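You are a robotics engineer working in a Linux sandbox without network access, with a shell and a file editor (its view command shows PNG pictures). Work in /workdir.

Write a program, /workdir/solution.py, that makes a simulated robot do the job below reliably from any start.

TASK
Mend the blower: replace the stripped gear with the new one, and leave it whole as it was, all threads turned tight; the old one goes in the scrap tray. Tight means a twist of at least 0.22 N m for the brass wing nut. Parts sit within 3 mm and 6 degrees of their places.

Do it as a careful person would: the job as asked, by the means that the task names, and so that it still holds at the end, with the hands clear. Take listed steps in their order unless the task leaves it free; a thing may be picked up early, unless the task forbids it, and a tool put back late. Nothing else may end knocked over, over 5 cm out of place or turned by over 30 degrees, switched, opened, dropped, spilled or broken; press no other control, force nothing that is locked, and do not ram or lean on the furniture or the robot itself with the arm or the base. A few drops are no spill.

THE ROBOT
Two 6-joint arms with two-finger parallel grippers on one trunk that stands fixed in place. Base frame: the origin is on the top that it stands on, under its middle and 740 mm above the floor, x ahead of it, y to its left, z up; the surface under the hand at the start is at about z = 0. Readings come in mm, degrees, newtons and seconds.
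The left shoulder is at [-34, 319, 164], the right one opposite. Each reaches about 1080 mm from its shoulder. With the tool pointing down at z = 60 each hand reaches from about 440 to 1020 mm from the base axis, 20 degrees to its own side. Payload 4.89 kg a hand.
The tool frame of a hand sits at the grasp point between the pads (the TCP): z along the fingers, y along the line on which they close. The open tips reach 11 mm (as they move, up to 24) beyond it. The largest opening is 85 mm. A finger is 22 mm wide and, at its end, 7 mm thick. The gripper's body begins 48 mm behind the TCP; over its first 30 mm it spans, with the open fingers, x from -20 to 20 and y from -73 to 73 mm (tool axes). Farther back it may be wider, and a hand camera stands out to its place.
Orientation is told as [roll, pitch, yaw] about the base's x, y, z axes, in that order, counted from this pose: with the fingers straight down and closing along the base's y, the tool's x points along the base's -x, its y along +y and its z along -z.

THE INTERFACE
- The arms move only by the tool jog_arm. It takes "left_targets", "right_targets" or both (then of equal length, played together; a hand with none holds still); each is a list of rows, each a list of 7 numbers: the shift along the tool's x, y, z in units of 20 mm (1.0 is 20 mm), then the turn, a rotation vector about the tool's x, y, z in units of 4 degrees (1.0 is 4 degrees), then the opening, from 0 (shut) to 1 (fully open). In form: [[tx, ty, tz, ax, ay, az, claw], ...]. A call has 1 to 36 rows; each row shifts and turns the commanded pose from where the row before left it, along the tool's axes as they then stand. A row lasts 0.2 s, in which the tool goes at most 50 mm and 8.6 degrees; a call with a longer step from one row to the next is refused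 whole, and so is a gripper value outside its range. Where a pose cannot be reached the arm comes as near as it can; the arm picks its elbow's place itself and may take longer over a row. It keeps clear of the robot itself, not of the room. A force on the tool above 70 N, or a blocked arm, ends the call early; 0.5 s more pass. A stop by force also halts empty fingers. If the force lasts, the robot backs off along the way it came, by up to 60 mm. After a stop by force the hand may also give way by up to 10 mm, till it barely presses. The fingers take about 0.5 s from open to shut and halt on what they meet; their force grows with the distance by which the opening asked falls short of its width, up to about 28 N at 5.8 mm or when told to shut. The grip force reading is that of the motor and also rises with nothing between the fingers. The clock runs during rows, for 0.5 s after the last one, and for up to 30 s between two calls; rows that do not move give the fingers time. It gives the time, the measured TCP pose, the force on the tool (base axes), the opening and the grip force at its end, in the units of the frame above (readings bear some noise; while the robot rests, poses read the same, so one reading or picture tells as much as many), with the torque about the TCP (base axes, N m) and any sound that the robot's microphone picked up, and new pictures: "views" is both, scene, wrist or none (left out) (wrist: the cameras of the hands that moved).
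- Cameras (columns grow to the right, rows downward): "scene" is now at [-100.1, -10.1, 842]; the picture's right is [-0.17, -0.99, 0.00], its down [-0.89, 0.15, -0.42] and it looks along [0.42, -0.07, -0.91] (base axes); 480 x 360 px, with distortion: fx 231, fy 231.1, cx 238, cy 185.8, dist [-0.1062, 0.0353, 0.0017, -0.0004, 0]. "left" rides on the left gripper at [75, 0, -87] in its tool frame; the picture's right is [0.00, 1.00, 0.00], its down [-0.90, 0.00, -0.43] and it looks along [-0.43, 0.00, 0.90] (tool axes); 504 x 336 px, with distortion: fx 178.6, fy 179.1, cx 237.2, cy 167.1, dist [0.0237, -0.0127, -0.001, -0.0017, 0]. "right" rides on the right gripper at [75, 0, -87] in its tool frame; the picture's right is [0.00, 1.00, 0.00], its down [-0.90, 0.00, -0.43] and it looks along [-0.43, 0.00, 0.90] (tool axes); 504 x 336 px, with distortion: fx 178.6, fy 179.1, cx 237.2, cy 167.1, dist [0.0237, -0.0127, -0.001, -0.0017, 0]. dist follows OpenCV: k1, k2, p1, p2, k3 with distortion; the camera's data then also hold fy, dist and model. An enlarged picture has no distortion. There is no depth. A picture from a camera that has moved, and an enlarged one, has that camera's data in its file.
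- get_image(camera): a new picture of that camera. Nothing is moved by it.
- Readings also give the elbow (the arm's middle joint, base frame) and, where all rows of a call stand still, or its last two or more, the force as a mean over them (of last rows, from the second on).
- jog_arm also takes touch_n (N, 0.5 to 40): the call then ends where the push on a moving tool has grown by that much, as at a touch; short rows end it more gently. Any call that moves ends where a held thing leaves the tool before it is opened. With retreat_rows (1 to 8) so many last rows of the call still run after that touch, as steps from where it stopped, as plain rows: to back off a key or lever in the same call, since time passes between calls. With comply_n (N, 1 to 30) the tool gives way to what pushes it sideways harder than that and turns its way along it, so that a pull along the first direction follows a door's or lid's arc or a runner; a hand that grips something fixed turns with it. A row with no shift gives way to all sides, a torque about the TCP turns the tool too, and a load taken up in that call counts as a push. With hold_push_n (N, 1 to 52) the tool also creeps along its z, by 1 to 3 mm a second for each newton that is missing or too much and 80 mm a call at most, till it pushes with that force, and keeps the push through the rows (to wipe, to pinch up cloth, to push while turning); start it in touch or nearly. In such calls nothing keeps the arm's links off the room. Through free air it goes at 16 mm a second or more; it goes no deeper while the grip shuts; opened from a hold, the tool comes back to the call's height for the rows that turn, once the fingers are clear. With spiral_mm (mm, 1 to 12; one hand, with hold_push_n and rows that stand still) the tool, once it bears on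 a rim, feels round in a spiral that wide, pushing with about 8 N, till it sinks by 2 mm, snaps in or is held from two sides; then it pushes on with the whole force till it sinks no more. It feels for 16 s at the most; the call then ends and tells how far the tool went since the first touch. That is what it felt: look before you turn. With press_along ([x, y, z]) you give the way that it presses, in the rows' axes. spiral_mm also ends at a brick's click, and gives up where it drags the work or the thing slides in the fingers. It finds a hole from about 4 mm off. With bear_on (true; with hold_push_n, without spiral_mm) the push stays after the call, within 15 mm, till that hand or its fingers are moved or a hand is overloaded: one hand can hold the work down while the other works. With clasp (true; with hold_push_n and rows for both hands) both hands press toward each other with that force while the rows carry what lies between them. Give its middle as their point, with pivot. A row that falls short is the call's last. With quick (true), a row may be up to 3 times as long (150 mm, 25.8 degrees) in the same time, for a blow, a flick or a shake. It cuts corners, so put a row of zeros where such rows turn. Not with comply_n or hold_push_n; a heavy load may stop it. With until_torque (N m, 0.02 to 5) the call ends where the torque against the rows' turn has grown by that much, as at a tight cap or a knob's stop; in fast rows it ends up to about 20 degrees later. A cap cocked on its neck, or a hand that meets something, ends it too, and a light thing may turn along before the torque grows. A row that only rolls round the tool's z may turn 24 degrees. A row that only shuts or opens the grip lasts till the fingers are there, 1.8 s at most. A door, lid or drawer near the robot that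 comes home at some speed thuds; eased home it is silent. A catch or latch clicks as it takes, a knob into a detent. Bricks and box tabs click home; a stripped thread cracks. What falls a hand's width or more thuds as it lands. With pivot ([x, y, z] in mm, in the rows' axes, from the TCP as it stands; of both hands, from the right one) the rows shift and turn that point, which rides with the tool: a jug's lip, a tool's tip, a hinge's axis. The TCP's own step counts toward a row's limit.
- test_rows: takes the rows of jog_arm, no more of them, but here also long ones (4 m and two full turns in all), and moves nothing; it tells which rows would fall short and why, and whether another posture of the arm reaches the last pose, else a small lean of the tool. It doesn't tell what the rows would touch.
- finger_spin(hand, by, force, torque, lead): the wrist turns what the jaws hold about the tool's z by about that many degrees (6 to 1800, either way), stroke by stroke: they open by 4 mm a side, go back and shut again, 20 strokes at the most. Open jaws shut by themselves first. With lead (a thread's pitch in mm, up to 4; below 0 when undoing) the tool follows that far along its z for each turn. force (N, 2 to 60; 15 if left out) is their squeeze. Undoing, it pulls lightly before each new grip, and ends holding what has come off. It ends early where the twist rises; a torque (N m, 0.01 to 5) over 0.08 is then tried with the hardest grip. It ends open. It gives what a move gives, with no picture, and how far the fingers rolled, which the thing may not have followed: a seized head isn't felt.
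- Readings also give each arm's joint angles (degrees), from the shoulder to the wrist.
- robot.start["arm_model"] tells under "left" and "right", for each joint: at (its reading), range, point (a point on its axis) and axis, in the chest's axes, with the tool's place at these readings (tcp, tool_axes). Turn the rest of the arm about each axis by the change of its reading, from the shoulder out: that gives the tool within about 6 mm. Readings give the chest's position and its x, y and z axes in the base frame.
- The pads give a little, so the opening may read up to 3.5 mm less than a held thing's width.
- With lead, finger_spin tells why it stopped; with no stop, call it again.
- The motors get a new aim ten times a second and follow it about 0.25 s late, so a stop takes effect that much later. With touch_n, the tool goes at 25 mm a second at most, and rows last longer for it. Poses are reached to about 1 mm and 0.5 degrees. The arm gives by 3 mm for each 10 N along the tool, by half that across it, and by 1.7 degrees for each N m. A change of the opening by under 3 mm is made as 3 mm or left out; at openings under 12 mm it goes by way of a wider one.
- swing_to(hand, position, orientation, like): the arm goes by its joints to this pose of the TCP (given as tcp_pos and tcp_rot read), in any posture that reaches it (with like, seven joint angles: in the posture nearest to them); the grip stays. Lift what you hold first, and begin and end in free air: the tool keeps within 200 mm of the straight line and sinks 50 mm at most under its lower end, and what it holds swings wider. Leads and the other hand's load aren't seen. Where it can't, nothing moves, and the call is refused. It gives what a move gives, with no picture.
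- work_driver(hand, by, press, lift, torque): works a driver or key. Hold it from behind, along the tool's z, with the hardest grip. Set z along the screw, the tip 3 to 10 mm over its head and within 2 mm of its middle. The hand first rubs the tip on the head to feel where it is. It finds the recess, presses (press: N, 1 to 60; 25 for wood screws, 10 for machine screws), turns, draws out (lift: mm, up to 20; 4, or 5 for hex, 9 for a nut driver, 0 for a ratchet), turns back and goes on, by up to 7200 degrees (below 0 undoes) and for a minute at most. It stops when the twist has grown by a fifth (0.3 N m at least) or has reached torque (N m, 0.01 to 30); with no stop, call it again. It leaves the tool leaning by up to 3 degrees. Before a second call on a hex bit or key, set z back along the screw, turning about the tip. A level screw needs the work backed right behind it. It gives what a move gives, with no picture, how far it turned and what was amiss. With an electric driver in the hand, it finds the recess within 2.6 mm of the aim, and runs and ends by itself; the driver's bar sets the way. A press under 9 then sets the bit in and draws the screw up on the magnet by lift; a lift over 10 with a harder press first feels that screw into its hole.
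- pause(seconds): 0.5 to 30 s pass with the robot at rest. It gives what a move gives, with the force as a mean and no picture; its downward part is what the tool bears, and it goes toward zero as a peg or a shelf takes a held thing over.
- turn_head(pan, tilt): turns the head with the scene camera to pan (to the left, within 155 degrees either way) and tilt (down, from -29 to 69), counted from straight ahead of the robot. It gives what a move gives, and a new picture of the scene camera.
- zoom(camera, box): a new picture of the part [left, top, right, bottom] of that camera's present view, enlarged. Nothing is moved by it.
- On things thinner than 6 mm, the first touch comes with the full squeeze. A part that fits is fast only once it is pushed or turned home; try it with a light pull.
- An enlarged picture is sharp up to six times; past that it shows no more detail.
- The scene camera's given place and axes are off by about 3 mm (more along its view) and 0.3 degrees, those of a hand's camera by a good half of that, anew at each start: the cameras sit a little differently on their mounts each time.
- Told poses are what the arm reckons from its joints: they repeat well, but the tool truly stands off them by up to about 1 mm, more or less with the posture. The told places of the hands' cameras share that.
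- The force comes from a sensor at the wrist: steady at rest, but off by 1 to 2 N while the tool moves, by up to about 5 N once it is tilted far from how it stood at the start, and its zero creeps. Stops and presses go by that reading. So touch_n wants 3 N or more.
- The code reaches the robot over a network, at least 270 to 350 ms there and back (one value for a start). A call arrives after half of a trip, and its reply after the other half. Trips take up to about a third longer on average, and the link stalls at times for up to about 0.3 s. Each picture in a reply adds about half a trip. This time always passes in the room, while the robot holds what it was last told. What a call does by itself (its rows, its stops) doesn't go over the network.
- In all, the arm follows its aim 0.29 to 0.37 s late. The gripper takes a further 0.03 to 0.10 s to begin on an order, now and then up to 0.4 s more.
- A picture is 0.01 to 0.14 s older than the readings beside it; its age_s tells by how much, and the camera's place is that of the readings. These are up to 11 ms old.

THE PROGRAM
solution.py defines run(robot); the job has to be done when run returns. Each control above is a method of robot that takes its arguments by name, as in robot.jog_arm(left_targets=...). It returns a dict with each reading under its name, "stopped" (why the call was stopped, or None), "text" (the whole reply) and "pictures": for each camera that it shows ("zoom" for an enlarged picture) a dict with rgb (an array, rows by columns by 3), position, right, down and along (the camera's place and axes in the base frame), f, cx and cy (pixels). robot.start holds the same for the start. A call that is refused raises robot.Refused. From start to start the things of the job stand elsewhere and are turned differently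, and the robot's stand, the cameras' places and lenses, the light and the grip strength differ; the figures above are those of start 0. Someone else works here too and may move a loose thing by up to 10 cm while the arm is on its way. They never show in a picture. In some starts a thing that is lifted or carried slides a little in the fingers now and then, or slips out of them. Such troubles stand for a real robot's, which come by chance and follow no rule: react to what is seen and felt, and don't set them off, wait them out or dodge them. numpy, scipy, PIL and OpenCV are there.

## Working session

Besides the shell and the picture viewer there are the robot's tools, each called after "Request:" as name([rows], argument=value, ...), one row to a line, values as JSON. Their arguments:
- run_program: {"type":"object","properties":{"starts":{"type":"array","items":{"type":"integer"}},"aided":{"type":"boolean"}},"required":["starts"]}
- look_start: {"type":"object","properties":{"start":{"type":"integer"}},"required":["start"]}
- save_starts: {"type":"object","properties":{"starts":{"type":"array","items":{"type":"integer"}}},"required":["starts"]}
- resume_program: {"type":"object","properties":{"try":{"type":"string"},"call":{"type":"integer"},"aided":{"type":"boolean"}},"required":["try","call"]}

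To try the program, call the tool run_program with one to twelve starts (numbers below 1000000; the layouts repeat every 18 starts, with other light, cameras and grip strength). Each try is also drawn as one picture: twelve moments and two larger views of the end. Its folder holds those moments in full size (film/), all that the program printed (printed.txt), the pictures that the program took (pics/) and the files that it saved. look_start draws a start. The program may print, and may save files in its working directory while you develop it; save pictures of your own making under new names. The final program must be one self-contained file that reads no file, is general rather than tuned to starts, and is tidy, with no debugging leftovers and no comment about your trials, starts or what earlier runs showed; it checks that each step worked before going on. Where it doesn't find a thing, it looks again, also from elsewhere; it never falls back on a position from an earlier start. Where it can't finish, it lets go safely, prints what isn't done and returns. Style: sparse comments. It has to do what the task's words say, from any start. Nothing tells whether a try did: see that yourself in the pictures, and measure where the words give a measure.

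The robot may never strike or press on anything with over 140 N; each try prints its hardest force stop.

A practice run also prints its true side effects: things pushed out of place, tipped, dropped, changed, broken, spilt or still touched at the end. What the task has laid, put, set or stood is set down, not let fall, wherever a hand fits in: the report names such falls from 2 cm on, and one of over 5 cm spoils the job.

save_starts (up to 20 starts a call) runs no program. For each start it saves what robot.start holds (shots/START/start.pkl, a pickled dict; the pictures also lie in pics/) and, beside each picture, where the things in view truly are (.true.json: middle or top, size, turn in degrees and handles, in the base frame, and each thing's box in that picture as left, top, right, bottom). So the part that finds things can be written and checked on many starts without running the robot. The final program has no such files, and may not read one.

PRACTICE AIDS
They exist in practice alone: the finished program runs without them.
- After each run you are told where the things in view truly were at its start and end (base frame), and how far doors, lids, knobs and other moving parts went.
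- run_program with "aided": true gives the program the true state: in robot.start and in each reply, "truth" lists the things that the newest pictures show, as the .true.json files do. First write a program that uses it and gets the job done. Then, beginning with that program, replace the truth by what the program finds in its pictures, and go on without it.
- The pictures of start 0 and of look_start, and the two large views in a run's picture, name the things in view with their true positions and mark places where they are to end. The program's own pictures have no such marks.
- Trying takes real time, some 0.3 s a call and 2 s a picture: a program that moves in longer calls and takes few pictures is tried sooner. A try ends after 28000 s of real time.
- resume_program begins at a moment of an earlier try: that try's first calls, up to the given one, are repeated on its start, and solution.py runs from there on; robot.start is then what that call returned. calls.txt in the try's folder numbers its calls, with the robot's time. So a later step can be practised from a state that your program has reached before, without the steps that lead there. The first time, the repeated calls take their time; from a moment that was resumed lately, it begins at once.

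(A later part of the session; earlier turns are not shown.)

```bash
cd /workdir; cat src/e_vision.py; cat src/a_geometry.py
```

```text
# ---------------------------------------------------------------- finding shapes in pictures

class Picture:
    """A picture with its camera. mount is the camera's correction, shared by all its pictures."""

    def __init__(self, data, mount=np.zeros(6), screen=None):
        self.rgb, self.mount, self.screen = data['rgb'], mount, screen
        self.told = frame(*data['position'])
        self.told[:3, :3] = Rotation.from_matrix(np.c_[data['right'], data['down'], data['along']]).as_matrix()
        self.focal = float(data['f']), float(data.get('fy', data['f']))
        self.centre = float(data['cx']), float(data['cy'])
        self.lens = [float(k) for k in data.get('dist', [])]
        self.size = np.array(self.rgb.shape[1::-1])
        log = np.log(self.rgb.astype(np.float32) + 15)
        layers = [log.mean(2), 1.5 * (log[..., 0] - log[..., 1]), 1.2 * (log[..., 2] - log[..., 1])]
        self.layers = cv2.GaussianBlur(np.dstack(layers), (0, 0), 0.9)

    @property
    def eye(self):
        return nudged(self.told, self.mount)

    def project(self, x, y, z):
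        """Column and row of points in the camera's frame."""
        z = np.maximum(z, 1)
        x, y = x / z, y / z
        if any(self.lens):
            k1, k2, p1, p2 = self.lens[:4]
            x, y = np.clip(x, -2, 2), np.clip(y, -2, 2)
            r2 = x * x + y * y
            radial = 1 + k1 * r2 + k2 * r2 * r2
            x, y = (x * radial + 2 * p1 * x * y + p2 * (r2 + 2 * x * x),
                    y * radial + 2 * p2 * x * y + p1 * (r2 + 2 * y * y))
        return x * self.focal[0] + self.centre[0], y * self.focal[1] + self.centre[1]

    def pixels(self, points, eye=None):
        return np.stack(self.project(*np.moveaxis(apply(inv(self.eye if eye is None else eye), points), -1, 0)), -1)

    def shows(self, pixels, border=4):
        return np.all((pixels > border) & (pixels < self.size - 1 - border), axis=-1)

    def scale(self, point):
        """Pixels to a millimetre there."""
        return self.focal[0] / max(apply(inv(self.eye), point)[2], 1.0)

    def trace(self, shape, pose, count, screened=True):
        """Points (in the shape's frame) on the edges in sight, with their pixels and the edges' normals."""
        eye = self.eye[:3, 3]
        points, along = shape.seen_from(apply(inv(pose), eye), count)
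        pixels = self.pixels(apply(pose, points))
        tangent = unit(self.pixels(apply(pose, points + 0.1 * along)) - pixels)
        keep = np.ones(len(points), bool)
        if screened:
            keep = self.shows(pixels)
            if self.screen is not None:
                keep &= ~self.screen.hides(apply(pose, points), eye, grown=1.2)
        return points[keep], pixels[keep], tangent[keep] @ [[0, -1], [1, 0]]

    def crossings(self, pixels, normals, reach):
        """Where edges lie along the normals, and how plain they are (0 to 1)."""
        steps = np.arange(-reach - 2, reach + 3)
        line = pixels[:, None] + normals[:, None] * steps[None, :, None]
        profile = 0
        for aside in (-2, 0, 2):
            at = (line + aside * (normals @ [[0, 1], [-1, 0]])[:, None]).astype(np.float32)
            profile = profile + cv2.remap(self.layers, at, None, cv2.INTER_LINEAR, borderMode=cv2.BORDER_REPLICATE)
        slope = np.linalg.norm(profile[:, 2:] - profile[:, :-2], axis=2) / 6
        a, b, c = slope[:, :-2], slope[:, 1:-1], slope[:, 2:]
        peak = (b > a) & (b >= c)
        return steps[2:-2] + peak * 0.5 * (a - c) / np.minimum(a - 2 * b + c, -1e-9), peak * plainness(b)

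    def edge_maps(self, spread):
        """For each of eight directions, how much nearer an edge is than in the surroundings."""
        dx, dy = (cv2.Sobel(self.layers, cv2.CV_32F, *order, ksize=3) / 8 for order in ((1, 0), (0, 1)))
        xx, yy, xy = (dx * dx).sum(2), (dy * dy).sum(2), (dx * dy).sum(2)
        angle, slope = 0.5 * np.arctan2(2 * xy, xx - yy), np.sqrt(xx + yy)
        u, v = np.meshgrid(*(np.arange(n, dtype=np.float32) for n in self.size))
        edge = plainness(slope)
        for side in (-1, 1):
            edge *= slope >= cv2.remap(slope, u + side * np.cos(angle), v + side * np.sin(angle), cv2.INTER_LINEAR)
        maps = []
        for k in range(8):
            one = (edge * np.cos(angle - k * np.pi / 8) ** 12).astype(np.float32)
            near = np.minimum(cv2.GaussianBlur(one, (0, 0), spread) * 2.5 * spread, 1)
            maps.append(near - 0.7 * cv2.GaussianBlur(near, (0, 0), 3 * spread + 4))
        maps = np.array(maps)
        maps[:, [0, -1]] = 0
        return maps


def plainness(slope):
    return slope ** 2 / (slope ** 2 + 0.015 ** 2) * np.minimum(1, (slope / 0.06) ** 0.3)


def evidence(picture, shape, pose):
    """The share of the shape's edges that the picture shows at this pose, beyond what chance gives."""
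    _, pixels, normals = picture.trace(shape, pose, 400)
    if len(pixels) < 40:
        return 0.0
    slack = max(1.0, 0.3 * picture.scale(apply(pose, shape.corners.mean(0))))
    offsets, weights = picture.crossings(pixels, normals, int(9 * slack))
    hits = [(weights * np.exp(-0.5 * (offsets / slack - k) ** 2)).max(1).mean() for k in (0, -7, -4, 4, 7)]
    return float(hits[0] - np.mean(hits[1:]))


def fit(views, pose, doubt, start=2.0, about=np.eye(4), mount_doubt=None):
    """Lay the shapes' edges onto those in the pictures; views are pairs of a picture and a shape.

    doubt: how far (3 mm, 3 degrees) the pose may be off, along the axes of about (in the shape's frame).
    start: how far (mm) the edges may be off at first. With mount_doubt the camera's mount is found too.
    """
    spread = np.r_[doubt, mount_doubt if mount_doubt is not None else []]
    mount, first = views[0][0].mount, views[0][0].mount.copy()
    prior, x = np.diag(1 / spread ** 2), np.zeros(len(spread))

    def placed(values):
        return nudged(pose @ about, values[:6]) @ inv(about)

    def project(picture, points, values):
        eye = nudged(picture.told, first + values[6:]) if mount_doubt is not None else None
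        return picture.pixels(apply(placed(values), points), eye)

    scale = np.mean([p.scale(apply(pose, s.corners.mean(0))) for p, s in views])
    last = max(1.1, 0.22 * scale)
    for slack in np.r_[np.geomspace(np.clip(start * scale, 2 * last, 14), last, 7), last]:
        slopes, offsets, weights = [], [], []
        for picture, shape in views:
            points, pixels, normals = picture.trace(shape, placed(x), 450)
            if len(points) < 10:
                continue
            moved = [project(picture, points, x + 0.01 * e) - pixels for e in np.eye(len(x))]
            slopes.append(np.sum(np.array(moved) * normals, 2).T / 0.01)
            offset, weight = picture.crossings(pixels, normals, int(3 * slack) + 1)
            offsets.append(offset)
            weights.append(weight)
        if not slopes:
            break
        J, offsets, weights = np.vstack(slopes), np.vstack(offsets), np.vstack(weights)
        step = np.zeros(len(x))
        for _ in range(6):
            share = weights * np.exp(-0.5 * ((offsets - (J @ step)[:, None]) / slack) ** 2)
            total = share.sum(1)
            aim = (share * offsets).sum(1) / np.maximum(total, 1e-9)
            JW = J.T * (total / (total + 0.15) * np.minimum(share.max(1) + 0.2, 1)) / (4 * slack ** 2)
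            step = np.linalg.solve(JW @ J + prior, JW @ aim - prior @ x)
        x = x + step
        if mount_doubt is not None:
            mount[:] = first + x[6:]
    return placed(x)


ON_TABLE = np.array([8, 8, 0.3, 0.1, 0.1, 10])


def grid(centre, reach, step):
    axis = np.arange(-int(reach / step), int(reach / step) + 1) * step
    spots = np.stack(np.meshgrid(axis, axis), -1).reshape(-1, 2)
    return spots[np.linalg.norm(spots, axis=1) <= reach + 1e-6] + np.asarray(centre)[:2]


def matches(picture, maps, shape, attitude, shifts):
    """How well the shape's edges lie on those of the maps, for each shift of it."""
    centre = shifts.mean(0)
    points, _, normals = picture.trace(shape, frame(*centre) @ attitude, 120, screened=False)
    if not len(points):
        return np.zeros(len(shifts))
    seen = inv(picture.eye)
    local = np.float32(apply(seen @ attitude, points).T)[:, None] + np.float32(seen[:3, :3] @ shifts.T)[..., None]
    u, v = picture.project(*local)
    turn = np.round(np.arctan2(normals[:, 1], normals[:, 0]) / np.pi * 8) % 8
    height = maps.shape[1]
    row = np.clip(v, 0, height - 1) + np.float32(turn * height)
    return cv2.remap(maps.reshape(8 * height, -1), u, row, cv2.INTER_NEAREST).mean(1)


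def search(pictures, shape, spots, step, yaws, rest=np.eye(4), tries=4):
    """The pose on the table that the pictures bear out best, and its evidence."""
    middle = np.r_[spots.mean(0), apply(rest, shape.corners)[:, 2].mean()]
    shifts = np.c_[spots, np.zeros(len(spots))]
    patch = np.unique(np.round((spots - middle[:2]) / 90), axis=0, return_inverse=True)[1].ravel()
    scores = np.zeros((len(yaws), len(spots)))
    for picture in pictures:
        maps = picture.edge_maps(max(1.2, 0.6 * step * picture.scale(middle)))
        for (i, yaw), k in itertools.product(enumerate(yaws), range(patch.max() + 1)):
            scores[i, patch == k] += matches(picture, maps, shape, frame(yaw=yaw) @ rest, shifts[patch == k])
    found = []
    for _ in range(tries):
        i, k = np.unravel_index(scores.argmax(), scores.shape)
        pose = fit([(picture, shape) for picture in pictures], frame(*spots[k], 0, yaws[i]) @ rest, ON_TABLE, 0.7 * step,
                   about=inv(rest))
        found.append((pose, np.mean([evidence(picture, shape, pose) for picture in pictures])))
        alike = np.abs(wrap(np.asarray(yaws) - yaws[i])) < 15
        scores[np.ix_(alike, np.linalg.norm(spots - spots[k], axis=1) < 2.5 * step)] = -2
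    return max(found, key=lambda one: one[1])


def search_freely(pictures, shape, turns, shifts, step):
    """Likely poses, with their evidence, of a shape that may be turned in any of those ways."""
    maps = [picture.edge_maps(max(1.2, 0.6 * step * picture.scale(shifts.mean(0)))) for picture in pictures]
    leads = []
    for attitude in turns:
        above = shifts[shifts[:, 2] + apply(attitude, shape.corners)[:, 2].min() > -2 * step]
        if len(above):
            scores = sum(matches(picture, one, shape, attitude, above) for picture, one in zip(pictures, maps))
            leads.append((scores.max(), frame(*above[scores.argmax()]) @ attitude))
    views, about = [(picture, shape) for picture in pictures], frame(*shape.corners.mean(0))
    for _, pose in sorted(leads, key=lambda lead: -lead[0])[:24]:
        for start in (step, step / 2):
            pose = fit(views, pose, [5, 5, 5, 10, 10, 10], start, about)
        yield pose, np.mean([evidence(picture, shape, pose) for picture in pictures])
"""Replace the stripped gear of the forge blower and put the blower together again."""
import functools
import itertools

import cv2
import numpy as np
from scipy.spatial.distance import cdist
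from scipy.spatial.transform import Rotation

# ---------------------------------------------------------------- frames (mm, degrees)

UP = np.array([0.0, 0.0, 1.0])
FLIP = np.diag([-1.0, 1.0, -1.0, 1.0])


def frame(x=0.0, y=0.0, z=0.0, yaw=0.0, pitch=0.0, roll=0.0):
    angles = np.radians([yaw, pitch, roll])
    (cy, cp, cr), (sy, sp, sr) = np.cos(angles), np.sin(angles)
    return np.array([[cy * cp, cy * sp * sr - sy * cr, cy * sp * cr + sy * sr, x],
                     [sy * cp, sy * sp * sr + cy * cr, sy * sp * cr - cy * sr, y],
                     [-sp, cp * sr, cp * cr, z],
                     [0, 0, 0, 1]])


def inv(T):
    out = np.eye(4)
    out[:3, :3] = T[:3, :3].T
    out[:3, 3] = -T[:3, :3].T @ T[:3, 3]
    return out


def apply(T, points):
    return np.asarray(points, float) @ T[:3, :3].T + T[:3, 3]


def nudged(T, step):
    """T shifted (mm) and turned (rotation vector, degrees) in its own axes."""
    D = np.eye(4)
    D[:3, :3] = Rotation.from_rotvec(step[3:], degrees=True).as_matrix()
    D[:3, 3] = step[:3]
    return T @ D


def step_between(A, B):
    D = inv(A) @ B
    return np.r_[D[:3, 3], Rotation.from_matrix(D[:3, :3]).as_rotvec(degrees=True)]


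def raised(T, dz):
    return frame(z=dz) @ T


def yaw_of(T):
    return float(np.degrees(np.arctan2(T[1, 0], T[0, 0])))


def tilt_of(T):
    return float(np.degrees(np.arccos(np.clip(T[2, 2], -1, 1))))


def wrap(angle, period=360.0):
    return (angle + period / 2) % period - period / 2


def norm(v):
    return float(np.linalg.norm(v))


def unit(v):
    return v / np.maximum(np.linalg.norm(v, axis=-1, keepdims=True), 1e-9)


def attitudes(step, period, most_tilt):
    """Rotations about step degrees apart, for a shape that repeats round its z with that period."""
    return [frame(yaw=toward, pitch=tilt) @ frame(yaw=yaw - toward)
            for tilt in np.linspace(0, most_tilt, round(most_tilt / step) + 1)
            for toward in np.linspace(0, 360, max(1, round(360 * np.sin(np.radians(tilt)) / step)), endpoint=False)
            for yaw in np.linspace(0, period, max(2, round(period / step)), endpoint=False)]
```

```bash
cd /workdir; cat src/i_job.py | sed -n 1,330p
```

```text
# ---------------------------------------------------------------- gripping a part that lies anyhow

SLANTS = np.array(list(itertools.product(np.arange(-45, 61, 7.5), (0, -15, 15, -30, 30))))
SLANTED = np.array([frame(pitch=lean, roll=side) @ FLIP for lean, side in SLANTS])
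AWKWARD = np.abs(SLANTS) @ [0.15, 0.5]


@functools.lru_cache(maxsize=None)
def gripper_dots(gap):
    return gripper_shape(gap).dots(3)


def tilts(part, hold):
    """How far from upright the part is, for each slant of the tool."""
    return np.degrees(np.arccos(np.clip(SLANTED[:, 2, :3] @ (hold @ inv(part.rest))[:3, 2], -1, 1)))


def setting(part, hold, gap):
    """How ill the held part can be set upright on the table, and the pose in which that goes best."""
    lowest = (apply(hold, part.shape.corners) @ SLANTED[:, 2, :3].T).min(0)
    fall = np.maximum(0, lowest - (gripper_dots(round(gap)) @ SLANTED[:, 2, :3].T).min(0))
    costs = tilts(part, hold) + AWKWARD + fall ** 2 / 3
    k = costs.argmin()
    return costs[k], raised(SLANTED[k] @ hold, fall[k] - lowest[k])


class Relief:
    """The heights of what stands round a part, with and without it."""

    def __init__(self, part, others):
        self.dots = apply(part.pose, part.shape.dots(1.5))
        axis = np.arange(-part.radius - 110, part.radius + 110, 1.5)
        spots = np.stack(np.meshgrid(axis, axis, indexing='ij'), -1) + self.dots[:, :2].mean(0)
        own, ground = (shape.heights(spots.reshape(-1, 2)).reshape(spots.shape[:2])
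                       for shape in (Shape().add(part.shape, part.pose), others))
        self.corner, self.ground = spots[0, 0], cv2.dilate(ground, np.ones((3, 3))) + 1.5
        self.whole = np.maximum(self.ground, own)

    def lack(self, heights, tool, gap):
        """How much higher the gripper would have to be."""
        points = apply(tool, gripper_dots(round(gap)))
        i, j = np.clip(np.round((points[:, :2] - self.corner) / 1.5).astype(int), 0, len(heights) - 1).T
        return (heights[i, j] - points[:, 2]).max()

    def pinch(self, tips, spare):
        """The deepest grip at or above these tips: its flaw, the tool's pose and the width. None if it wouldn't hold."""
        for _ in range(4):
            x, y, z = apply(inv(tips), self.dots).T
            between = (np.abs(x) < 11) & (z < 0) & (z > -38)
            low, high = y[between].min(initial=1000), y[between].max(initial=-1000)
            width = high - low
            if not 10 < width < 85 - spare:
                return None
            tips = tips @ frame(y=(low + high) / 2)
            tool = tips @ frame(z=-fingertip(width))
            lack = max(self.lack(self.ground, tool, width), self.lack(self.whole, tool, width + spare))
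            if lack < 0.3:
                contacts = [np.c_[x, z][between & (np.abs(y - side) < 0.8)] for side in (low, high)]
                inset = min(np.minimum(11 - np.abs(spots[:, 0]), -spots[:, 1]).max() for spots in contacts)
                skew = cdist(*contacts).min() / width
                return (5 * max(0, 7 - inset) + 80 * skew, tool, width) if inset > 2.5 and skew < 0.45 else None
            tips = raised(tips, lack)
        return None


# ---------------------------------------------------------------- handling the parts

HOVER = 85.0
LEANS = (0, 8, -8, 15, -15, 22, -22)


class Handling(Bench):
    @property
    def slipped(self):
        """Whether the fingers are shut on nothing, or on the bare stud or shaft."""
        x, y, z = apply(inv(self.blower.pose) @ self.arm.at, [0, 0, 20])
        return self.arm.gap < (15 if min(abs(x), abs(x - SHAFT)) < 16 and abs(y) < 10 and z < 141 else 3)

    def strain(self, arm, part, pose, grasp, touched):
        """How ill it suits the arm to grip the part there, and to rise with it."""
        tool = pose @ grasp
        slant = 0.0
        if self.blower in touched and part is not self.nut:
            slant = abs(wrap(yaw_of(inv(self.blower.pose) @ tool), 180))
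        if slant > 25:
            return np.inf
        load = NO_LOAD if pose is part.pose else carried(inv(grasp), part.balls)
        strains = [self.space.strain(arm, T, part.opening, load, part, touched) for T in (tool, raised(tool, HOVER))]
        if self.blower in touched and part is self.nut:
            strains.append(self.window(arm, tool)[0])
        return slant / 2 + max(strains)

    def window(self, arm, tool):
        """How ill it suits the arm to turn the wing nut, and the roll round which its strokes go best."""
        poses = [arm.pose([*arm.polar(tool)[:5], roll]) for roll in range(-165, 166, 55)]
        touched = self.round_about(self.blower)
        strains = [self.space.strain(arm, T, self.nut.opening, NO_LOAD, self.nut, touched) for T in poses]
        return min((max(strains[k:k + 5]), 55 * (k - 1)) for k in range(3))

    def round_about(self, thing):
        """What the fingers may come close to at that thing."""
        return [self.blower, *self.blower.parts] if thing is self.blower or thing in self.blower.parts else [thing]

    def goals(self, part, target):
        if target is self.blower:
            return part.alike(self.blower.pose @ part.seat)
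        return [self.tray.pose @ frame(x, 0, 4, yaw) for x in (0, -22, 22) for yaw in range(0, 360, 40)]

    def reluctance(self, arm, tool):
        """What speaks against that hand: a change of arms, and grips like this one that went wrong."""
        alike = sum(one is arm and norm(step_between(tool, other)) < 15 for one, other in self.missed)
        return 25 * (arm is not self.arm) + 15 * (not arm.calibrated) + 80 * alike

    def carriage(self, arm, part, grasp, target, start):
        """The strain and index of the goals to which the arm can carry the part, the easiest first."""
        goals, state = self.goals(part, target), (part.width, carried(inv(grasp), part.balls), part)
        costs = [self.strain(arm, part, goal, grasp, self.round_about(target)) for goal in goals]
        for k in np.argsort(costs)[:4]:
            if costs[k] < np.inf and self.space.passable(arm, start, raised(goals[k] @ grasp, HOVER), state):
                yield costs[k], k

    def choose(self, part, target=None, leans=LEANS):
        """The arm and grasp that serve best to take the part and bring it to the target, if any do."""
        best, choice, seated = np.inf, None, part in self.blower.parts
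        for lean, arm, turn in itertools.product([0] if seated and part is self.nut else leans, self.arms, part.turns):
            grasp = part.grasp(turn, lean, seated)
            over = raised(part.pose @ grasp, HOVER)
            cost = 4 * abs(lean) + self.reluctance(arm, part.pose @ grasp)
            if cost < best:
                cost += self.strain(arm, part, part.pose, grasp, self.round_about(part))
            if cost < best and target:
                cost += next(self.carriage(arm, part, grasp, target, over), [np.inf])[0]
            if cost < best and self.space.passable(arm, arm.at, over, (part.opening, NO_LOAD, None)):
                best, choice = cost, (arm, grasp)
                said = arm.name, turn, lean, round(cost)  #dbg
        print('choose', part.name, target and target.name, choice and said)  #dbg
        return choice

    def reach_over(self, arm, tool, opening):
        self.missed.append((arm, tool))
        arm.opening = opening
        if not self.space.go(arm, raised(tool, HOVER)):
            raise Stuck(f'no clear way for the {arm.name} arm')

    def take_hold(self, part, arm, grasp):
        """Close the fingers on the part, looking at it on the way."""
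        seated = part in self.blower.parts
        base = self.blower if seated else part
        self.use(arm)
        if not arm.calibrated:
            self.calibrate(base)
        self.reach_over(arm, part.pose @ grasp, part.opening)
        self.sight(base, 25)
        if seated and part is self.crank:
            turn = yaw_of(self.sight_on_blower(part, 10))
            part.seat = frame(*part.seat[:3, 3], turn)
            self.new.seat = frame(*self.new.seat[:3, 3], -GEARING * turn)
        if seated and part is self.nut:
            local = self.sight_on_blower(part, 90)
            self.blower.parts[part] = frame(z=local[2, 3], yaw=yaw_of(local))
            self.blower.update()
            arm.mid_roll = self.window(arm, part.pose @ grasp)[1]
            grasp = min(map(part.grasp, part.turns), key=lambda one: abs(arm.polar(part.pose @ one)[5] - arm.mid_roll))
        above = 25 if seated else part.boxes[0, 5]
        arm.settle(raised(part.pose @ grasp, HOVER))
        if arm.creep(above - HOVER, 8, gently=0):
            raise Gone(base)
        if not seated:
            self.sight(part)
        arm.settle(raised(part.pose @ grasp, above))
        if arm.creep((part.pose @ grasp - arm.at)[2, 3], 6, gently=6):
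            raise Gone(base)
        arm.settle(part.pose @ grasp)
        arm.idle_twist = arm.reading('moment')[2]
        arm.grip(0)
        print('  gripped', part.name, arm.gap, arm.reading('ft_force'), arm.reading('moment'), step_between(part.pose @ grasp, arm.at))  #dbg
        if not part.fills(arm.gap):
            raise Gone(base)
        arm.held, arm.hold, part.fell = part, inv(grasp), None
        self.missed.pop()

    def lift(self):
        """Draw the part off the blower or up from the table."""
        arm, part = self.arm, self.held
        drawn = 0.0
        if part in self.blower.parts:
            drawn = part.draw + 4
            if arm.creep(drawn, 15, gently=0):
                raise Stuck(f'the {part.name} does not come off')
            del self.blower.parts[part]
            self.blower.update()
        arm.move(raised(arm.at, HOVER - drawn))
        self.sight_held()

    def lower(self, goal, gently=20, beyond=8):
        """Go straight down till the load bears; tells how far it then is above the goal."""
        if not self.arm.creep(goal[2, 3] - beyond - self.arm.at[2, 3], 6, gently):
            raise Stuck(f'nothing bears the {self.held.name}')
        if self.slipped:
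            raise Stuck(f'the {self.held.name} has slipped out')
        return self.arm.at[2, 3] - goal[2, 3]

    def let_go(self, opening=None):
        arm, part = self.arm, self.held
        self.place(part, arm.at @ arm.hold)
        arm.grip(opening or max(part.opening, min(arm.gap + 10, 85)))
        arm.held = None
        arm.move(raised(arm.at, HOVER))

    def lay_down(self, shared=False, blind=False):
        """Lay the part on a free place. Blind, it isn't known well how it sits in the fingers."""
        arm, part = self.arm, self.held
        grasp, attitude = inv(arm.hold), setting(part, arm.hold, arm.gap)[1] if blind else part.rest
        attitude = frame(*-apply(attitude, part.middle)[:2]) @ attitude
        for spot in itertools.islice(self.space.free_spots(arm, part, shared), 20):
            poses = [frame(*spot, 0, yaw) @ attitude for yaw in range(0, 360, 30)]
            poses = [pose for pose in poses if self.space.table.bare[cell_of(apply(pose, part.corners))].min() > 8]
            ranked = sorted(((self.strain(arm, part, pose, grasp, []), pose) for pose in poses), key=lambda one: one[0])
            pose = next((pose for cost, pose in ranked[:3]
                         if cost < np.inf and self.space.go(arm, raised(pose @ grasp, HOVER))), None)
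            if pose is None:
                continue
            if not blind:
                self.sight_held()
                grasp = inv(arm.hold)
                arm.settle(raised(pose @ grasp, HOVER))
            short = self.lower(pose @ grasp, 60, 30) if blind else self.lower(pose @ grasp)
            print('  laid', part.name, round(short, 1))  #dbg
            if short < 5 or blind:
                self.let_go()
                part.pose, part.astray = pose, blind
                return self.seek(part) if blind else self.sight(part, 25)
            arm.move(raised(arm.at, HOVER - short))
        raise Stuck(f'no room on the table for the {part.name}')

    def bring(self, target):
        """Carry the part over the target and look at both. Gives the pose where the part is to go."""
        arm, part = self.arm, self.held

        def over():
            return raised(self.goals(part, target)[k] @ inv(arm.hold), HOVER)

        for _, k in self.carriage(arm, part, inv(arm.hold), target, arm.at):
            if part is self.cover:
                # From straight above, the cover would hide the blower.
                asides = [(self.space.strain(arm, T, *arm.state), T) for T in (over() @ frame(y=y) for y in (-125, 125))]
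                if any(cost < np.inf and self.space.go(arm, T) for cost, T in sorted(asides, key=lambda one: one[0])):
                    self.sight(target, 25)
            if self.space.go(arm, over()):
                self.sight_held()
                if part is not self.cover:
                    self.sight(target, 25)
                arm.settle(over())
                return self.goals(part, target)[k]
        raise Stuck(f'the {target.name} is out of reach')

    def push(self, rows=None, **options):
        arm = self.arm
        arm.jog(rows or [arm.row()] * 3, hold_push_n=8, press_along=(-arm.at[2, :3]).tolist(), **options)
        print('  push', len(rows or []), options, arm.reading('ft_force'), self.link.readings['stopped'])  #dbg

    def rock(self):
        """Turn the part to and fro under a light push, so that teeth or flats can drop in."""
        arm = self.arm
        turn = np.r_[0, 0, 0, arm.at[2, :3] * (0.5 if self.held is self.cover else 2.5)]
        self.push([arm.row(turn * way) for way in [1] * 4 + [-1] * 8 + [1] * 6 + [-1] * 2])

    def feel(self):
        """Feel round for the hole."""
        self.push(spiral_mm=3)

    def slide_on(self, pose):
        """Slide the part down onto the blower, to that pose."""
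        arm, part = self.arm, self.held
        goal = pose @ inv(arm.hold)
        if arm.creep(part.draw + 5 - HOVER, 6, gently=0):
            raise Stuck(f'the {part.name} met something over the blower')
        arm.settle(raised(goal, part.draw + 5))
        for remedy in (self.push, self.feel, self.rock, self.feel, self.rock, None):
            short = self.lower(goal, gently=HOVER)
            print('  lowered', part.name, round(short, 2), arm.reading('ft_force'), arm.reading('moment'), step_between(goal, arm.at))  #dbg
            if -4 < short < 3:
                self.blower.parts[part] = inv(self.blower.pose) @ pose
                return self.let_go()
            if short < 0 or not remedy:
                raise Stuck(f'the {part.name} does not go on')
            remedy()


# ---------------------------------------------------------------- picking up what has fallen

class Righting(Handling):
    def choose_pinch(self, part):
        """The arm, tool pose, width and opening that serve best to set the part upright."""
        relief = Relief(part, self.surroundings(part))
        turned = [(awkward, frame(yaw=yaw) @ slant)
                  for awkward, slant in zip(AWKWARD, SLANTED) for yaw in range(0, 360, 10)]
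        hopes = [awkward + min(tilts(part, inv(T) @ part.pose) + AWKWARD) for awkward, T in turned]
        best, choice, blocked = np.inf, None, 0
        for k, site, x, spare in itertools.product(np.argsort(hopes), apply(part.pose, part.sites), (0, -7, 7), (13, 7)):
            if hopes[k] + 25 > best or blocked > 40:
                break
            grip = relief.pinch(frame(*site) @ turned[k][1] @ frame(x, 0, 11), spare)
            if not grip:
                continue
            flaw, tool, width = grip
            flaw += turned[k][0] + setting(part, inv(tool) @ part.pose, width)[0] + 15 * (spare < 10)
            for arm in self.arms:
                cost, over = flaw + self.reluctance(arm, tool) / 2, raised(tool, HOVER)
                if cost < best:
                    cost += max(self.space.strain(arm, T, width + spare, NO_LOAD, part, self.things)
                                for T in (tool, over)) / 3
                if cost < best and not self.space.passable(arm, arm.at, over, (width + spare, NO_LOAD, None)):
                    blocked += 1
                elif cost < best:
                    best, choice = cost, (arm, tool, width, width + spare)
                    said = arm.name, SLANTS[k // 36], round(width), spare, 'hope', round(hopes[k]), 'grip', round(grip[0]), 'cost', round(cost)  #dbg
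        if not choice:
            part.lost = True
            raise Stuck(f'the {part.name} lies where the fingers cannot take it')
        print('pinch', part.name, *said)  #dbg
        return choice

    def way_out(self, part):
        """How far and which way the part has to go to be out from under the gear case."""
        x, y, z = apply(inv(self.blower.pose) @ part.pose, part.shape.dots(3)).T
        under = (z < 44) & (x > 0) & (x < 106) & (np.abs(y) < 48)
        if not under.any():
```

```bash
cd /workdir; cat src/i_job.py | sed -n 330,600p
```

```text
        if not under.any():
            return 0.0, UP
        lengths = [112 - x[under].min(), 54 - y[under].min(), 54 + y[under].max()]
        return min(lengths), self.blower.pose[:3, :3] @ [(1, 0, 0.03), (0, 1, 0.03), (0, -1, 0.03)][np.argmin(lengths)]

    def pinch_up(self, part):
        arm, tool, width, opening = self.choose_pinch(part)
        self.use(arm)
        self.reach_over(arm, tool, opening)
        arm.settle(raised(tool, HOVER))
        if all(arm.creep((tool - arm.at)[2, 3], 6, gently=40) for _ in range(2)) and (arm.at - tool)[2, 3] > 3:
            raise Gone(part)
        arm.grip(0)
        print('  pinched', part.name, round(width, 1), arm.gap, arm.reading('ft_force'), step_between(tool, arm.at))  #dbg
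        if arm.gap < max(3.5, width / 4):
            raise Gone(part)
        arm.held, arm.hold, part.fell = part, inv(arm.at) @ part.pose, None
        length, way = self.way_out(part)
        if length and arm.creep(length, 9, gently=0, way=way) or arm.creep(HOVER, 9, gently=0):
            arm.creep(tool[2, 3] - arm.at[2, 3], 4, gently=HOVER)
            self.let_go(opening)
            raise Gone(part)
        self.missed.pop()

    def right(self, part):
        """Stand the part upright on a free place, turning it over in stages if need be."""
        for _ in range(5):
            self.pinch_up(part)
            self.lay_down(blind=True)
            if not part.astray:
                return
        raise Stuck(f'the {part.name} does not stand')


# ---------------------------------------------------------------- the wing nut

PITCH, HUB = 1.25, 17.5
TIGHT = 0.45  # N m; well over the 0.22 asked for, as friction and noise add to the reading


class Threading(Handling):
    def roll_rows(self, by, pace=22.5):
        count = int(np.ceil(abs(by) / pace))
        return [self.arm.row([0, 0, 0, 0, 0, by / count]) for _ in range(count)]

    def stroke_left(self, way):
        """How far the hand may still roll clockwise (way 1) or the other way (-1)."""
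        return 90 - way * self.arm.side * (self.arm.polar(self.arm.at)[5] - self.arm.mid_roll)

    def stroke(self, by, pace, **options):
        """Turn the nut, following the thread; tells whether that ended early."""
        arm = self.arm
        rows = self.roll_rows(by, pace)
        rows.insert(len(rows) // 2, arm.row([0, 0, PITCH * by / 360, 0, 0, 0]))
        stopped = arm.jog(rows + [arm.row()], **options)
        print('  stroke', round(by), arm.reading('ft_force'), arm.reading('moment'), arm.at[:3, 3], arm.gap, stopped)  #dbg
        if abs(arm.gap - self.nut.width) > 2:
            raise Stuck('the wing nut has turned in the fingers')
        return bool(stopped)

    def regrip(self, roll, width):
        """Let go of the nut, roll the hand and take the nut again, where it has that width."""
        arm = self.arm
        arm.opening = self.nut.opening
        rows = [arm.row(), *self.roll_rows(roll), arm.row()]
        arm.opening = 0
        if arm.jog(rows + [arm.row()]) or abs(arm.gap - width) > 3:
            raise Stuck('the wing nut was missed')

    def threaded(self):
        """Whether the nut holds against a light pull."""
        arm = self.arm
        before = arm.rest()
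        arm.jog([arm.row([0, 0, -2.5, 0, 0, 0])] + [arm.row()] * 4)
        pull = (before - arm.reading('ft_force'))[2]
        print('  pull', before, round(pull, 1), arm.at[:3, 3])  #dbg
        arm.jog([arm.row([0, 0, 2.5, 0, 0, 0]), arm.row()])
        return pull > 2.8

    def nut_height(self):
        return (inv(self.blower.pose) @ self.arm.at @ self.arm.hold)[2, 3]

    def unscrew(self):
        pace = 6.0
        for _ in range(22):
            if self.stroke_left(-1) > 5:
                self.stroke(-self.stroke_left(-1), pace)
                pace = 22.5
            if self.nut_height() > self.nut.seat[2, 3] - 1.2 and not self.threaded():
                return
            self.regrip(180, self.nut.width)
        raise Stuck('the wing nut does not come off')

    def run_down(self):
        """Turn the nut down, slowly on the last turns; tells whether the twist rose."""
        self.arm.jog([self.arm.row([0, 0, 0.6, 0, 0, 0])])
        while self.nut_height() > NUT_DOWN - 3:
            pace = 22.5 if self.nut_height() > NUT_DOWN + 1.5 else 7.5
            if self.stroke_left(1) > 5 and self.stroke(self.stroke_left(1), pace, until_torque=0.12):
                return True
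            self.regrip(-180, self.nut.width)
        return False

    def tighten(self):
        """Shut the fingers on the hub, so that they bear on the wings' faces, and turn till the twist stays high."""
        arm, twists = self.arm, [0.0]
        self.regrip(-80 if self.stroke_left(-1) > 55 else 100, HUB)
        while min(twists[-2:]) < TIGHT:
            if len(twists) > 32:
                raise Stuck('the wing nut does not get tight')
            arm.jog(self.roll_rows(3 if twists[-1] < TIGHT else 1) + [arm.row()] * 3)
            twists.append(arm.reading('moment')[2] - arm.idle_twist)
            print('   twist', round(arm.polar(arm.at)[5], 1), arm.reading('ft_force'), arm.reading('moment'), arm.gap, self.link.readings['stopped'])  #dbg
        print('  twists', np.array(twists), arm.idle_twist, arm.gap)  #dbg


# ---------------------------------------------------------------- the job

class Job(Threading, Righting):
    def grab(self, part, target=None):
        """Take hold of the part, first moving it to a better place if no firm grasp serves where it is."""
        choice = self.choose(part, target, LEANS[:3] if target else LEANS)
        if not choice and (target or part not in self.blower.parts):
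            if part in self.blower.parts or self.choose(part):
                self.pick(part)
                self.lay_down(shared=True)
            else:
                self.right(part)
            choice = self.choose(part, target) or self.choose(part)
        if not choice:
            raise Stuck(f'the {part.name} is out of reach')
        self.take_hold(part, *choice)

    def pick(self, part, target=None):
        if self.held is part:
            return
        self.grab(part, target)
        if part is self.nut and part in self.blower.parts:
            self.unscrew()
        self.lift()

    def put_aside(self, part):
        if part in self.blower.parts or self.held is part:
            self.pick(part)
            self.lay_down()

    def scrapped(self, part):
        extent = np.abs(apply(inv(self.tray.pose) @ part.pose, part.shape.corners)).max(0)
        return part is self.old and self.held is not part and np.all(extent < [66, 51, 58])

    def scrap(self, part):
        if self.scrapped(part):
            part.astray = False
            return
        self.pick(part, self.tray)
        pose = self.bring(self.tray)
        short = self.lower(pose @ inv(self.arm.hold))
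        print('  in tray', round(short, 1))  #dbg
        if short > 6:
            raise Stuck(f'the {part.name} is not on the floor of the tray')
        self.let_go()
        self.sight(self.tray, 10)

    def sits(self, part):
        """Whether the part is seen in its place on the blower."""
        self.sight(self.blower, 10)
        local = self.sight_on_blower(part)
        return norm((local - part.seat)[:3, 3]) < 2.5 and tilt_of(local) < 5.5

    def put_on(self, part):
        if part in self.blower.parts:
            self.put_aside(part)
        self.pick(part, self.blower)
        self.slide_on(self.bring(self.blower))
        if not self.sits(part):
            raise Stuck(f'the {part.name} does not sit in its place')

    def screw_on(self, nut):
        if nut not in self.blower.parts:
            self.put_on(nut)
        self.grab(nut)
        bears = self.run_down()
        if bears:
            self.tighten()
        self.blower.parts[nut] = frame(z=NUT_DOWN)
        self.let_go()
        self.sight(self.blower, 10)
        if self.sight_on_blower(nut, 90)[2, 3] > NUT_DOWN + 2.5:
            self.put_aside(nut)
            raise Stuck('the wing nut did not go down the thread')
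        if not bears:
            raise Stuck('the wing nut is not tight yet')

    def free_hand(self):
        """Get the hand up and clear. A part that is still on the blower is left there."""
        arm, part = self.arm, self.held
        if part in self.blower.parts and part is not self.nut and not self.slipped:
            arm.creep(-part.draw - 8, 4, gently=part.draw + 8)
        if not part or part in self.blower.parts or self.slipped:
            arm.held = None
            arm.grip(arm.opening or min(85.0, arm.gap + 10))
        if arm.at[2, 3] < 230:
            arm.creep(min(HOVER, 240 - arm.at[2, 3]), 25, gently=0)

    def recover(self, trouble, repeated):
        """Come back to a state in which the place of every thing is known, and every part is upright."""
        if isinstance(trouble, Gone):
            thing = trouble.thing
            thing.lost = True
            thing.astray |= thing in self.blower.parts or thing in self.parts and repeated
        elif self.held and self.slipped:
            self.held.pose, self.held.lost, self.held.astray = self.arm.at @ self.arm.hold, True, True
        if self.arm:
            self.free_hand()
        if self.held and not any(thing.lost for thing in self.things):
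            self.lay_down(blind=True)
        for thing in self.things:
            if thing.lost:
                self.seek(thing)
        for part in self.parts:
            if part.astray and not self.held and not (repeated and self.scrapped(part)):
                self.right(part)

    def attempt(self, step, part):
        troubles = []
        while len(troubles) < 9 and sum(isinstance(trouble, Missing) for trouble in troubles) < 3:
            try:
                if troubles:
                    self.recover(troubles[-1], str(troubles[-1]) in map(str, troubles[:-1]))
                return step(part)
            except Stuck as trouble:
                print(f'Trouble: {trouble}.')
                troubles.append(trouble)
        raise troubles[-1]

    def steps(self):
        return [('take off the crank', self.put_aside, self.crank), ('take off the wing nut', self.put_aside, self.nut),
                ('take off the cover', self.put_aside, self.cover), ('scrap the stripped gear', self.scrap, self.old),
                ('put on the new gear', self.put_on, self.new), ('put on the cover', self.put_on, self.cover),
                ('tighten the wing nut', self.screw_on, self.nut), ('put on the crank', self.put_on, self.crank)]

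    def withdraw(self):
        """Set down whatever is held, and park."""
        if self.arm and self.held:
            self.free_hand()
        if self.held:
            try:
                self.lay_down(blind=True)
            except Stuck:
                if self.held:
                    self.arm.creep(-self.arm.at[2, 3], 4)
                    self.let_go()
        self.use(None)


def run(robot):
    job = Job(robot)
    steps = job.steps()
    try:
        job.survey()
        while steps:
            job.attempt(*steps[0][1:])
            del steps[0]
        print('The blower is mended.')
    except Stuck as trouble:
        print(f'Giving up, as {trouble}. Not done: {", ".join(step[0] for step in steps)}.')
    try:
        job.withdraw()
    except Stuck as trouble:
        print(f'The hands are not parked, as {trouble}.')
```

```bash
cd /workdir; cat src/f_arm.py src/g_space.py
```

```text
# ---------------------------------------------------------------- talking to the robot

class Stuck(Exception):
    """A step can't be done as planned."""


class Link:
    """Makes the robot's calls and keeps the newest readings."""

    def __init__(self, robot):
        self.robot, self.readings = robot, robot.start

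    def __call__(self, control, **arguments):
        try:
            reply = getattr(self.robot, control)(**arguments)
        except self.robot.Refused as refusal:
            raise Stuck(f'{control} was refused: {refusal}')
        if 'left_tcp_pos' in reply:
            self.readings = reply
        return reply

    def zoom(self, camera, whole, points, margin, screen=None):
        """An enlarged picture of the points, given the camera's whole view."""
        pixels = whole.pixels(points)
        pad = margin * whole.scale(np.mean(points, axis=0))
        low, high = np.clip(pixels.min(0) - pad, 0, whole.size), np.clip(pixels.max(0) + pad, 0, whole.size)
        size = whole.size * np.clip(np.max((high - low) / whole.size), 1 / 6, 0.8)
        corner = np.clip((low + high - size) / 2, 0, whole.size - size)
        reply = self('zoom', camera=camera, box=[int(v) for v in (*corner, *(corner + size))])
        return Picture(reply['pictures']['zoom'], whole.mount, screen)


class Arm(Linkage):
    PARK = np.array([45.0, 100, 763, 0, 0, 0])

    def __init__(self, name, link):
        start = link.readings
        super().__init__(np.add(start['arm_model'][name]['point'][0], start['chest position']))
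        self.name, self.link = name, link
        self.opening = 85.0
        self.held, self.hold, self.idle_twist, self.mid_roll = None, None, 0.0, 0.0
        self.camera = Picture(start['pictures'][name], np.zeros(6))
        self.bracket = inv(self.at) @ self.camera.told
        self.calibrated = False

    def reading(self, what):
        return np.array(self.link.readings[f'{self.name}_{what}'], float)

    @property
    def at(self):
        return frame(*self.reading('tcp_pos'), *self.reading('tcp_rot')[::-1]) @ FLIP

    @property
    def gap(self):
        return float(self.reading('finger_gap'))

    @property
    def swing(self):
        return float(self.reading('joint angles')[0])

    @property
    def load(self):
        return carried(self.hold, self.held.balls) if self.held else NO_LOAD

    @property
    def state(self):
        """What the hand is like on its way: the gap, the load and the part held."""
        return self.gap if self.held else max(self.gap, self.opening), self.load, self.held

    def fold(self):
        """Draw the hand up over the shoulder, which stays as it is."""
        T = self.pose([self.swing, *self.PARK[1:]]) @ FLIP
        self.link('swing_to', hand=self.name, position=T[:3, 3].tolist(), orientation=[0, 0, yaw_of(T)],
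                  like=[self.swing, -20, 0, 42, 22, 90, 0])

    def row(self, step=np.zeros(6)):
        return [*(float(v) for v in np.asarray(step) / [20, 20, 20, 4, 4, 4]), self.opening / 85]

    def steps(self, way, pace, turn=8.0):
        """Poses along a way (of polar places), at most pace mm and turn degrees apart."""
        poses = [self.pose(way[0])]
        for a, b in zip(way, way[1:]):
            probe = [self.pose(a + (b - a) * t) for t in np.linspace(0, 1, 9)]
            moves = np.array([step_between(p, q) for p, q in zip(probe, probe[1:])])
            longest = np.linalg.norm(moves.reshape(-1, 2, 3), axis=2).max(0) * 8
            count = int(np.ceil(max(longest[0] / pace, longest[1] / turn) - 1e-3))
            poses += [self.pose(a + (b - a) * (k + 1) / count) for k in range(count)]
        return poses

    def rows(self, way, pace, turn=8.0):
        poses = self.steps(way, pace, turn)
        return [self.row(step_between(a, b)) for a, b in zip(poses, poses[1:])] or [self.row()]

    def jog(self, rows, **options):
        """Run the rows; tells why they stopped early, if they did."""
        stopped = None
        while rows and not stopped:
            stopped = self.link('jog_arm', **{f'{self.name}_targets': rows[:36]}, **options)['stopped']
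            rows = rows[36:]
        if self.held and self.opening == 0 and self.gap < 3:
            raise Stuck(f'the {self.held.name} has slipped out')
        return stopped

    def can(self, way):
        for pace in (60, 120, 240):
            rows = self.rows(way, pace, pace / 4)
            if len(rows) <= 36:
                return 'fall short' not in self.link('test_rows', **{f'{self.name}_targets': rows})['text']
        return False

    def follow(self, way, pace, turn=8.0):
        for _ in range(2):
            stopped = self.jog(self.rows(way, pace, turn) + [self.row()])
            off = norm(step_between(self.at, self.pose(way[-1]))[:3])
            if stopped or off > 25:
                break
            if off < 5:
                return
            way = [self.polar(self.at), way[-1]]
        raise Stuck(f'the {self.name} hand did not arrive: {stopped or "it fell short"}')

    def move(self, goal, pace=15.0):
        self.follow([self.polar(self.at), self.polar(goal)], pace, 6.0)

    def settle(self, goal):
        for _ in range(2):
            off = step_between(self.at, goal)
            if max(norm(off[:3]), norm(off[3:])) > 0.75:
                self.move(goal, pace=5)

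    def creep(self, by, touch, gently=12.0, way=UP):
        """Go that far along the way, the last stretch gently; tells whether the hand met something."""
        ahead = way @ self.at[:3, :3] * np.sign(by)
        rows, slow = [], min(abs(by), gently)
        for length, pace in ((abs(by) - slow, 5), (slow, 2)):
            count = int(np.ceil(length / pace))
            rows += [self.row(np.r_[ahead * length / count, 0, 0, 0]) for _ in range(count)]
        return bool(self.jog(rows + [self.row()], touch_n=touch))

    def grip(self, opening):
        self.opening = opening
        self.jog([self.row()])

    def rest(self):
        """The force on the tool, standing still."""
        self.jog([self.row()] * 2)
        return self.reading('ft_force')

    def look(self, points, margin, screen):
        self.camera.told = self.at @ self.bracket
        screen.add(gripper_shape(self.gap), self.at, drawn=False)
        return self.link.zoom(self.name, self.camera, points, margin, screen)


# ---------------------------------------------------------------- keeping clear

class Space:
    """Finds poses and ways that keep an arm clear of the robot and of the things on the table."""

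    def __init__(self, arms, things):
        self.arms, self.things, self.table = arms, things, None
        self.parked = {}

    def other(self, arm):
        return self.arms[arm is self.arms[0]]

    def note_parked(self, arm):
        self.parked[arm] = np.vstack([arm.links(arm.polar(arm.at)), arm.foot, carried(arm.at, HAND),
                                      carried(arm.at, finger_balls(85))])

    def rooms(self, arm, polar, gap, load, skipped=None, touched=()):
        """What is left of the margins: five on the robot, one for each thing, and the table's last."""
        rooms = np.full(len(self.things) + 6, 1000.0)
        links, T = arm.links(polar), arm.pose(polar)
        hand, fingers, load = (carried(T, balls) for balls in (HAND, finger_balls(gap), load))
        body, own = np.vstack([links, hand, fingers, load]), np.vstack([links[:10], arm.foot])
        floor = min((balls[:, 2] - balls[:, 3]).min() for balls in (links, hand))
        rooms[:5] = (10 * arm.slack(polar),
                     min(room_between(hand, own) - 32, room_between(links[-7:], arm.foot) - 32, floor - 5),
                     room_between(np.vstack([fingers, load]), own) - 20,
                     room_between(body, MAST) - 15, room_between(body, self.parked[self.other(arm)]) - 25)
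        for k, thing in enumerate(self.things, 5):
            if thing.pose is None or thing is skipped:
                continue
            distances = thing.distances(body)
            rooms[k] = distances[:len(links)].min() - 15
            if thing not in touched:
                rooms[k] = min(rooms[k], distances.min() - 5)
            elif distances[len(links):][:len(hand)].min() < 0:
                rooms[k] = -1
        if self.table:
            rooms[-1] = self.table.room(np.vstack([links[-5:], hand, fingers, load]))
        return rooms

    def swings(self, arm, swing, skipped):
        """Whether the shoulder, which lies low, can get round to that swing."""
        balls = arm.sweep(arm.swing, swing)
        gaps = [thing.distances(balls) for thing in self.things if thing.pose is not None and thing is not skipped]
        return all(gap.min() >= min(15, gap[0] - 1) for gap in gaps)

    def strain(self, arm, T, gap, load=NO_LOAD, skipped=None, touched=()):
        """How ill the pose suits the arm; infinite where it can't be taken."""
        polar = arm.polar(T)
        if arm.slack(polar) < 0 or not self.swings(arm, polar[0], skipped):
            return np.inf
        rooms = self.rooms(arm, polar, gap, load, skipped, touched)
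        if rooms[:-1].min() < 0:
            return np.inf
        stretched = arm.slack(polar + [0, 25, 0, 0, 0, 0]) < 0
        return np.clip(30 - rooms, 0, 60).sum() / 2 + 40 * stretched + (polar[5] / 45) ** 2

    def vantage(self, arm, point, height, roll=0.0):
        """A pose at that height over the table from which the hand's camera sees the point, or None."""
        best, found = np.inf, None
        for spot in sorted(grid(point, 200, 50), key=lambda s: norm(s - point[:2])):
            polar = arm.polar(frame(*spot, height) @ FLIP)
            for turned in (0, 30, -30, 60, -60):
                cost = norm(spot - point[:2]) / 2 + abs(turned) / 2
                if cost < best:
                    T = arm.pose([*polar[:5], roll + turned])
                    if self.table and self.table.aside(np.vstack([arm.links(polar)[-5:], carried(T, HAND)])).min() < 0:
                        continue
                    cost += self.strain(arm, T, arm.gap if arm.held else 85, arm.load, arm.held)
                    if cost < best and self.passable(arm, arm.at, T, arm.state):
                        best, found = cost, T
        return found

    @staticmethod
    def ways(arm, start, goal):
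        def lifted(polar, z, out=None):
            polar = np.array([polar[0], out or polar[1], max(polar[2], z + TOOL - arm.base[2]), *polar[3:]])
            while arm.slack(polar) < 0 and polar[1] > 400:
                polar[1] -= 20
            return polar

        yield [start, goal]
        for z in (130, 180, 240, 330, 430):
            yield [start, lifted(start, z), lifted(goal, z), goal]
        for z, out in [*itertools.product((130, 240, 330, 430), (420, 600, 320)), (560, 250), (685, 100)]:
            rise = min(z, 330)
            yield [start, lifted(start, rise), lifted(start, z, out), lifted(goal, z, out), lifted(goal, rise), goal]
        for z, (first, last) in itertools.product((180, 240, 330, 430), ((0, 0.7), (0.3, 1), (0.3, 0.7))):
            yield [start, *(lifted(start + (goal - start) * share, z) for share in (first, last)), goal]

    def routes(self, arm, start, goal, state):
        """Ways between polar places that keep clear, those with ample room first."""
        first, last = self.rooms(arm, start, *state), self.rooms(arm, goal, *state)
        least = np.minimum(0, np.minimum(first, last) - 1)
        ample = np.r_[[4] * 5, [22] * len(self.things), 0]
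        narrow = []
        for way in self.ways(arm, start, goal) if last[0] >= 0 else ():
            places, run = [start], [0.0]
            for a, b in zip(way, way[1:]):
                length = norm((b - a) * [np.radians(max(a[1], b[1]) + 100), 1, 1, 3, 3, 1.5])
                count = int(np.ceil(length / 20))
                places += [a + (b - a) * (k + 1) / count for k in range(count)]
                run += [run[-1] + length * (k + 1) / count for k in range(count)]
            lack = 0.0
            for place, gone in zip(places, run):
                rooms = self.rooms(arm, place, *state)
                if np.any(rooms[:-1] < least[:-1]):
                    break
                wanted = np.minimum(ample, np.minimum(first + 0.3 * gone, last + 0.3 * (run[-1] - gone)))
                lack = max(lack, (wanted - rooms)[:-1].max(), (wanted[-1] - rooms[-1] - 20) / 4)
            else:
                if lack < 3:
                    yield way
                else:
                    narrow.append((lack + run[-1] / 300, way))
        yield from (way for _, way in sorted(narrow, key=lambda item: item[0]))

    def passable(self, arm, start, goal, state):
        return next(self.routes(arm, arm.polar(start), arm.polar(goal), state), None) is not None

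    def go(self, arm, goal, pace=30.0):
        """Move to the pose along a clear way; tells whether there is one."""
        for way in itertools.islice(self.routes(arm, arm.polar(arm.at), arm.polar(goal), arm.state), 6):
            if arm.can(way):
                print('  go', arm.name, np.round(goal[:3, 3]), np.round(way[-1]), len(way), round(max(w[2] for w in way) - 78))  #dbg
                arm.follow(way, pace)
                return True
            print('  refused way', [np.round(w) for w in way])  #dbg
        return False

    def park(self, arm):
        start = arm.polar(arm.at)
        for swing in (arm.PARK[0], (arm.PARK[0] + start[0]) / 2, start[0]):
            goal = np.r_[swing, arm.PARK[1:]]
            if norm(goal - start) < 12 or self.go(arm, arm.pose(goal), pace=45):
                return self.note_parked(arm)
        raise Stuck(f'no clear way to park the {arm.name} arm')

    def free_spots(self, arm, part, shared):
        """Places on the table to lay the part's middle, the roomiest first. Shared ones suit both arms."""
        cells = CELLS[::5, ::5].reshape(-1, 2)
        points = np.c_[cells, np.full(len(cells), 10.0), np.zeros(len(cells))]
        free = [thing.distances(points) for thing in self.things if thing.pose is not None and thing is not part]
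        free = np.min([*free, self.table.bare[cell_of(cells)] - 15], axis=0) - part.radius
        score = np.minimum(free, 75) - 0.04 * np.linalg.norm(cells - arm.at[:2, 3], axis=1)
        for one in self.arms:
            away = np.linalg.norm(cells - one.base[:2], axis=1)
            score -= np.maximum(0, np.maximum(480 - away, away - 780)) * (0.6 if one is arm or shared else 0.05)
            score -= 0.4 * np.maximum(0, 330 - away)
        score -= 0.5 * np.maximum(0, 220 - cells[:, 0])
        score[free < min(10, 70 - part.radius)] = -np.inf
        while score.max() > -np.inf:
            spot = cells[score.argmax()]
            yield spot
            score[np.linalg.norm(cells - spot, axis=1) < 50] = -np.inf
```

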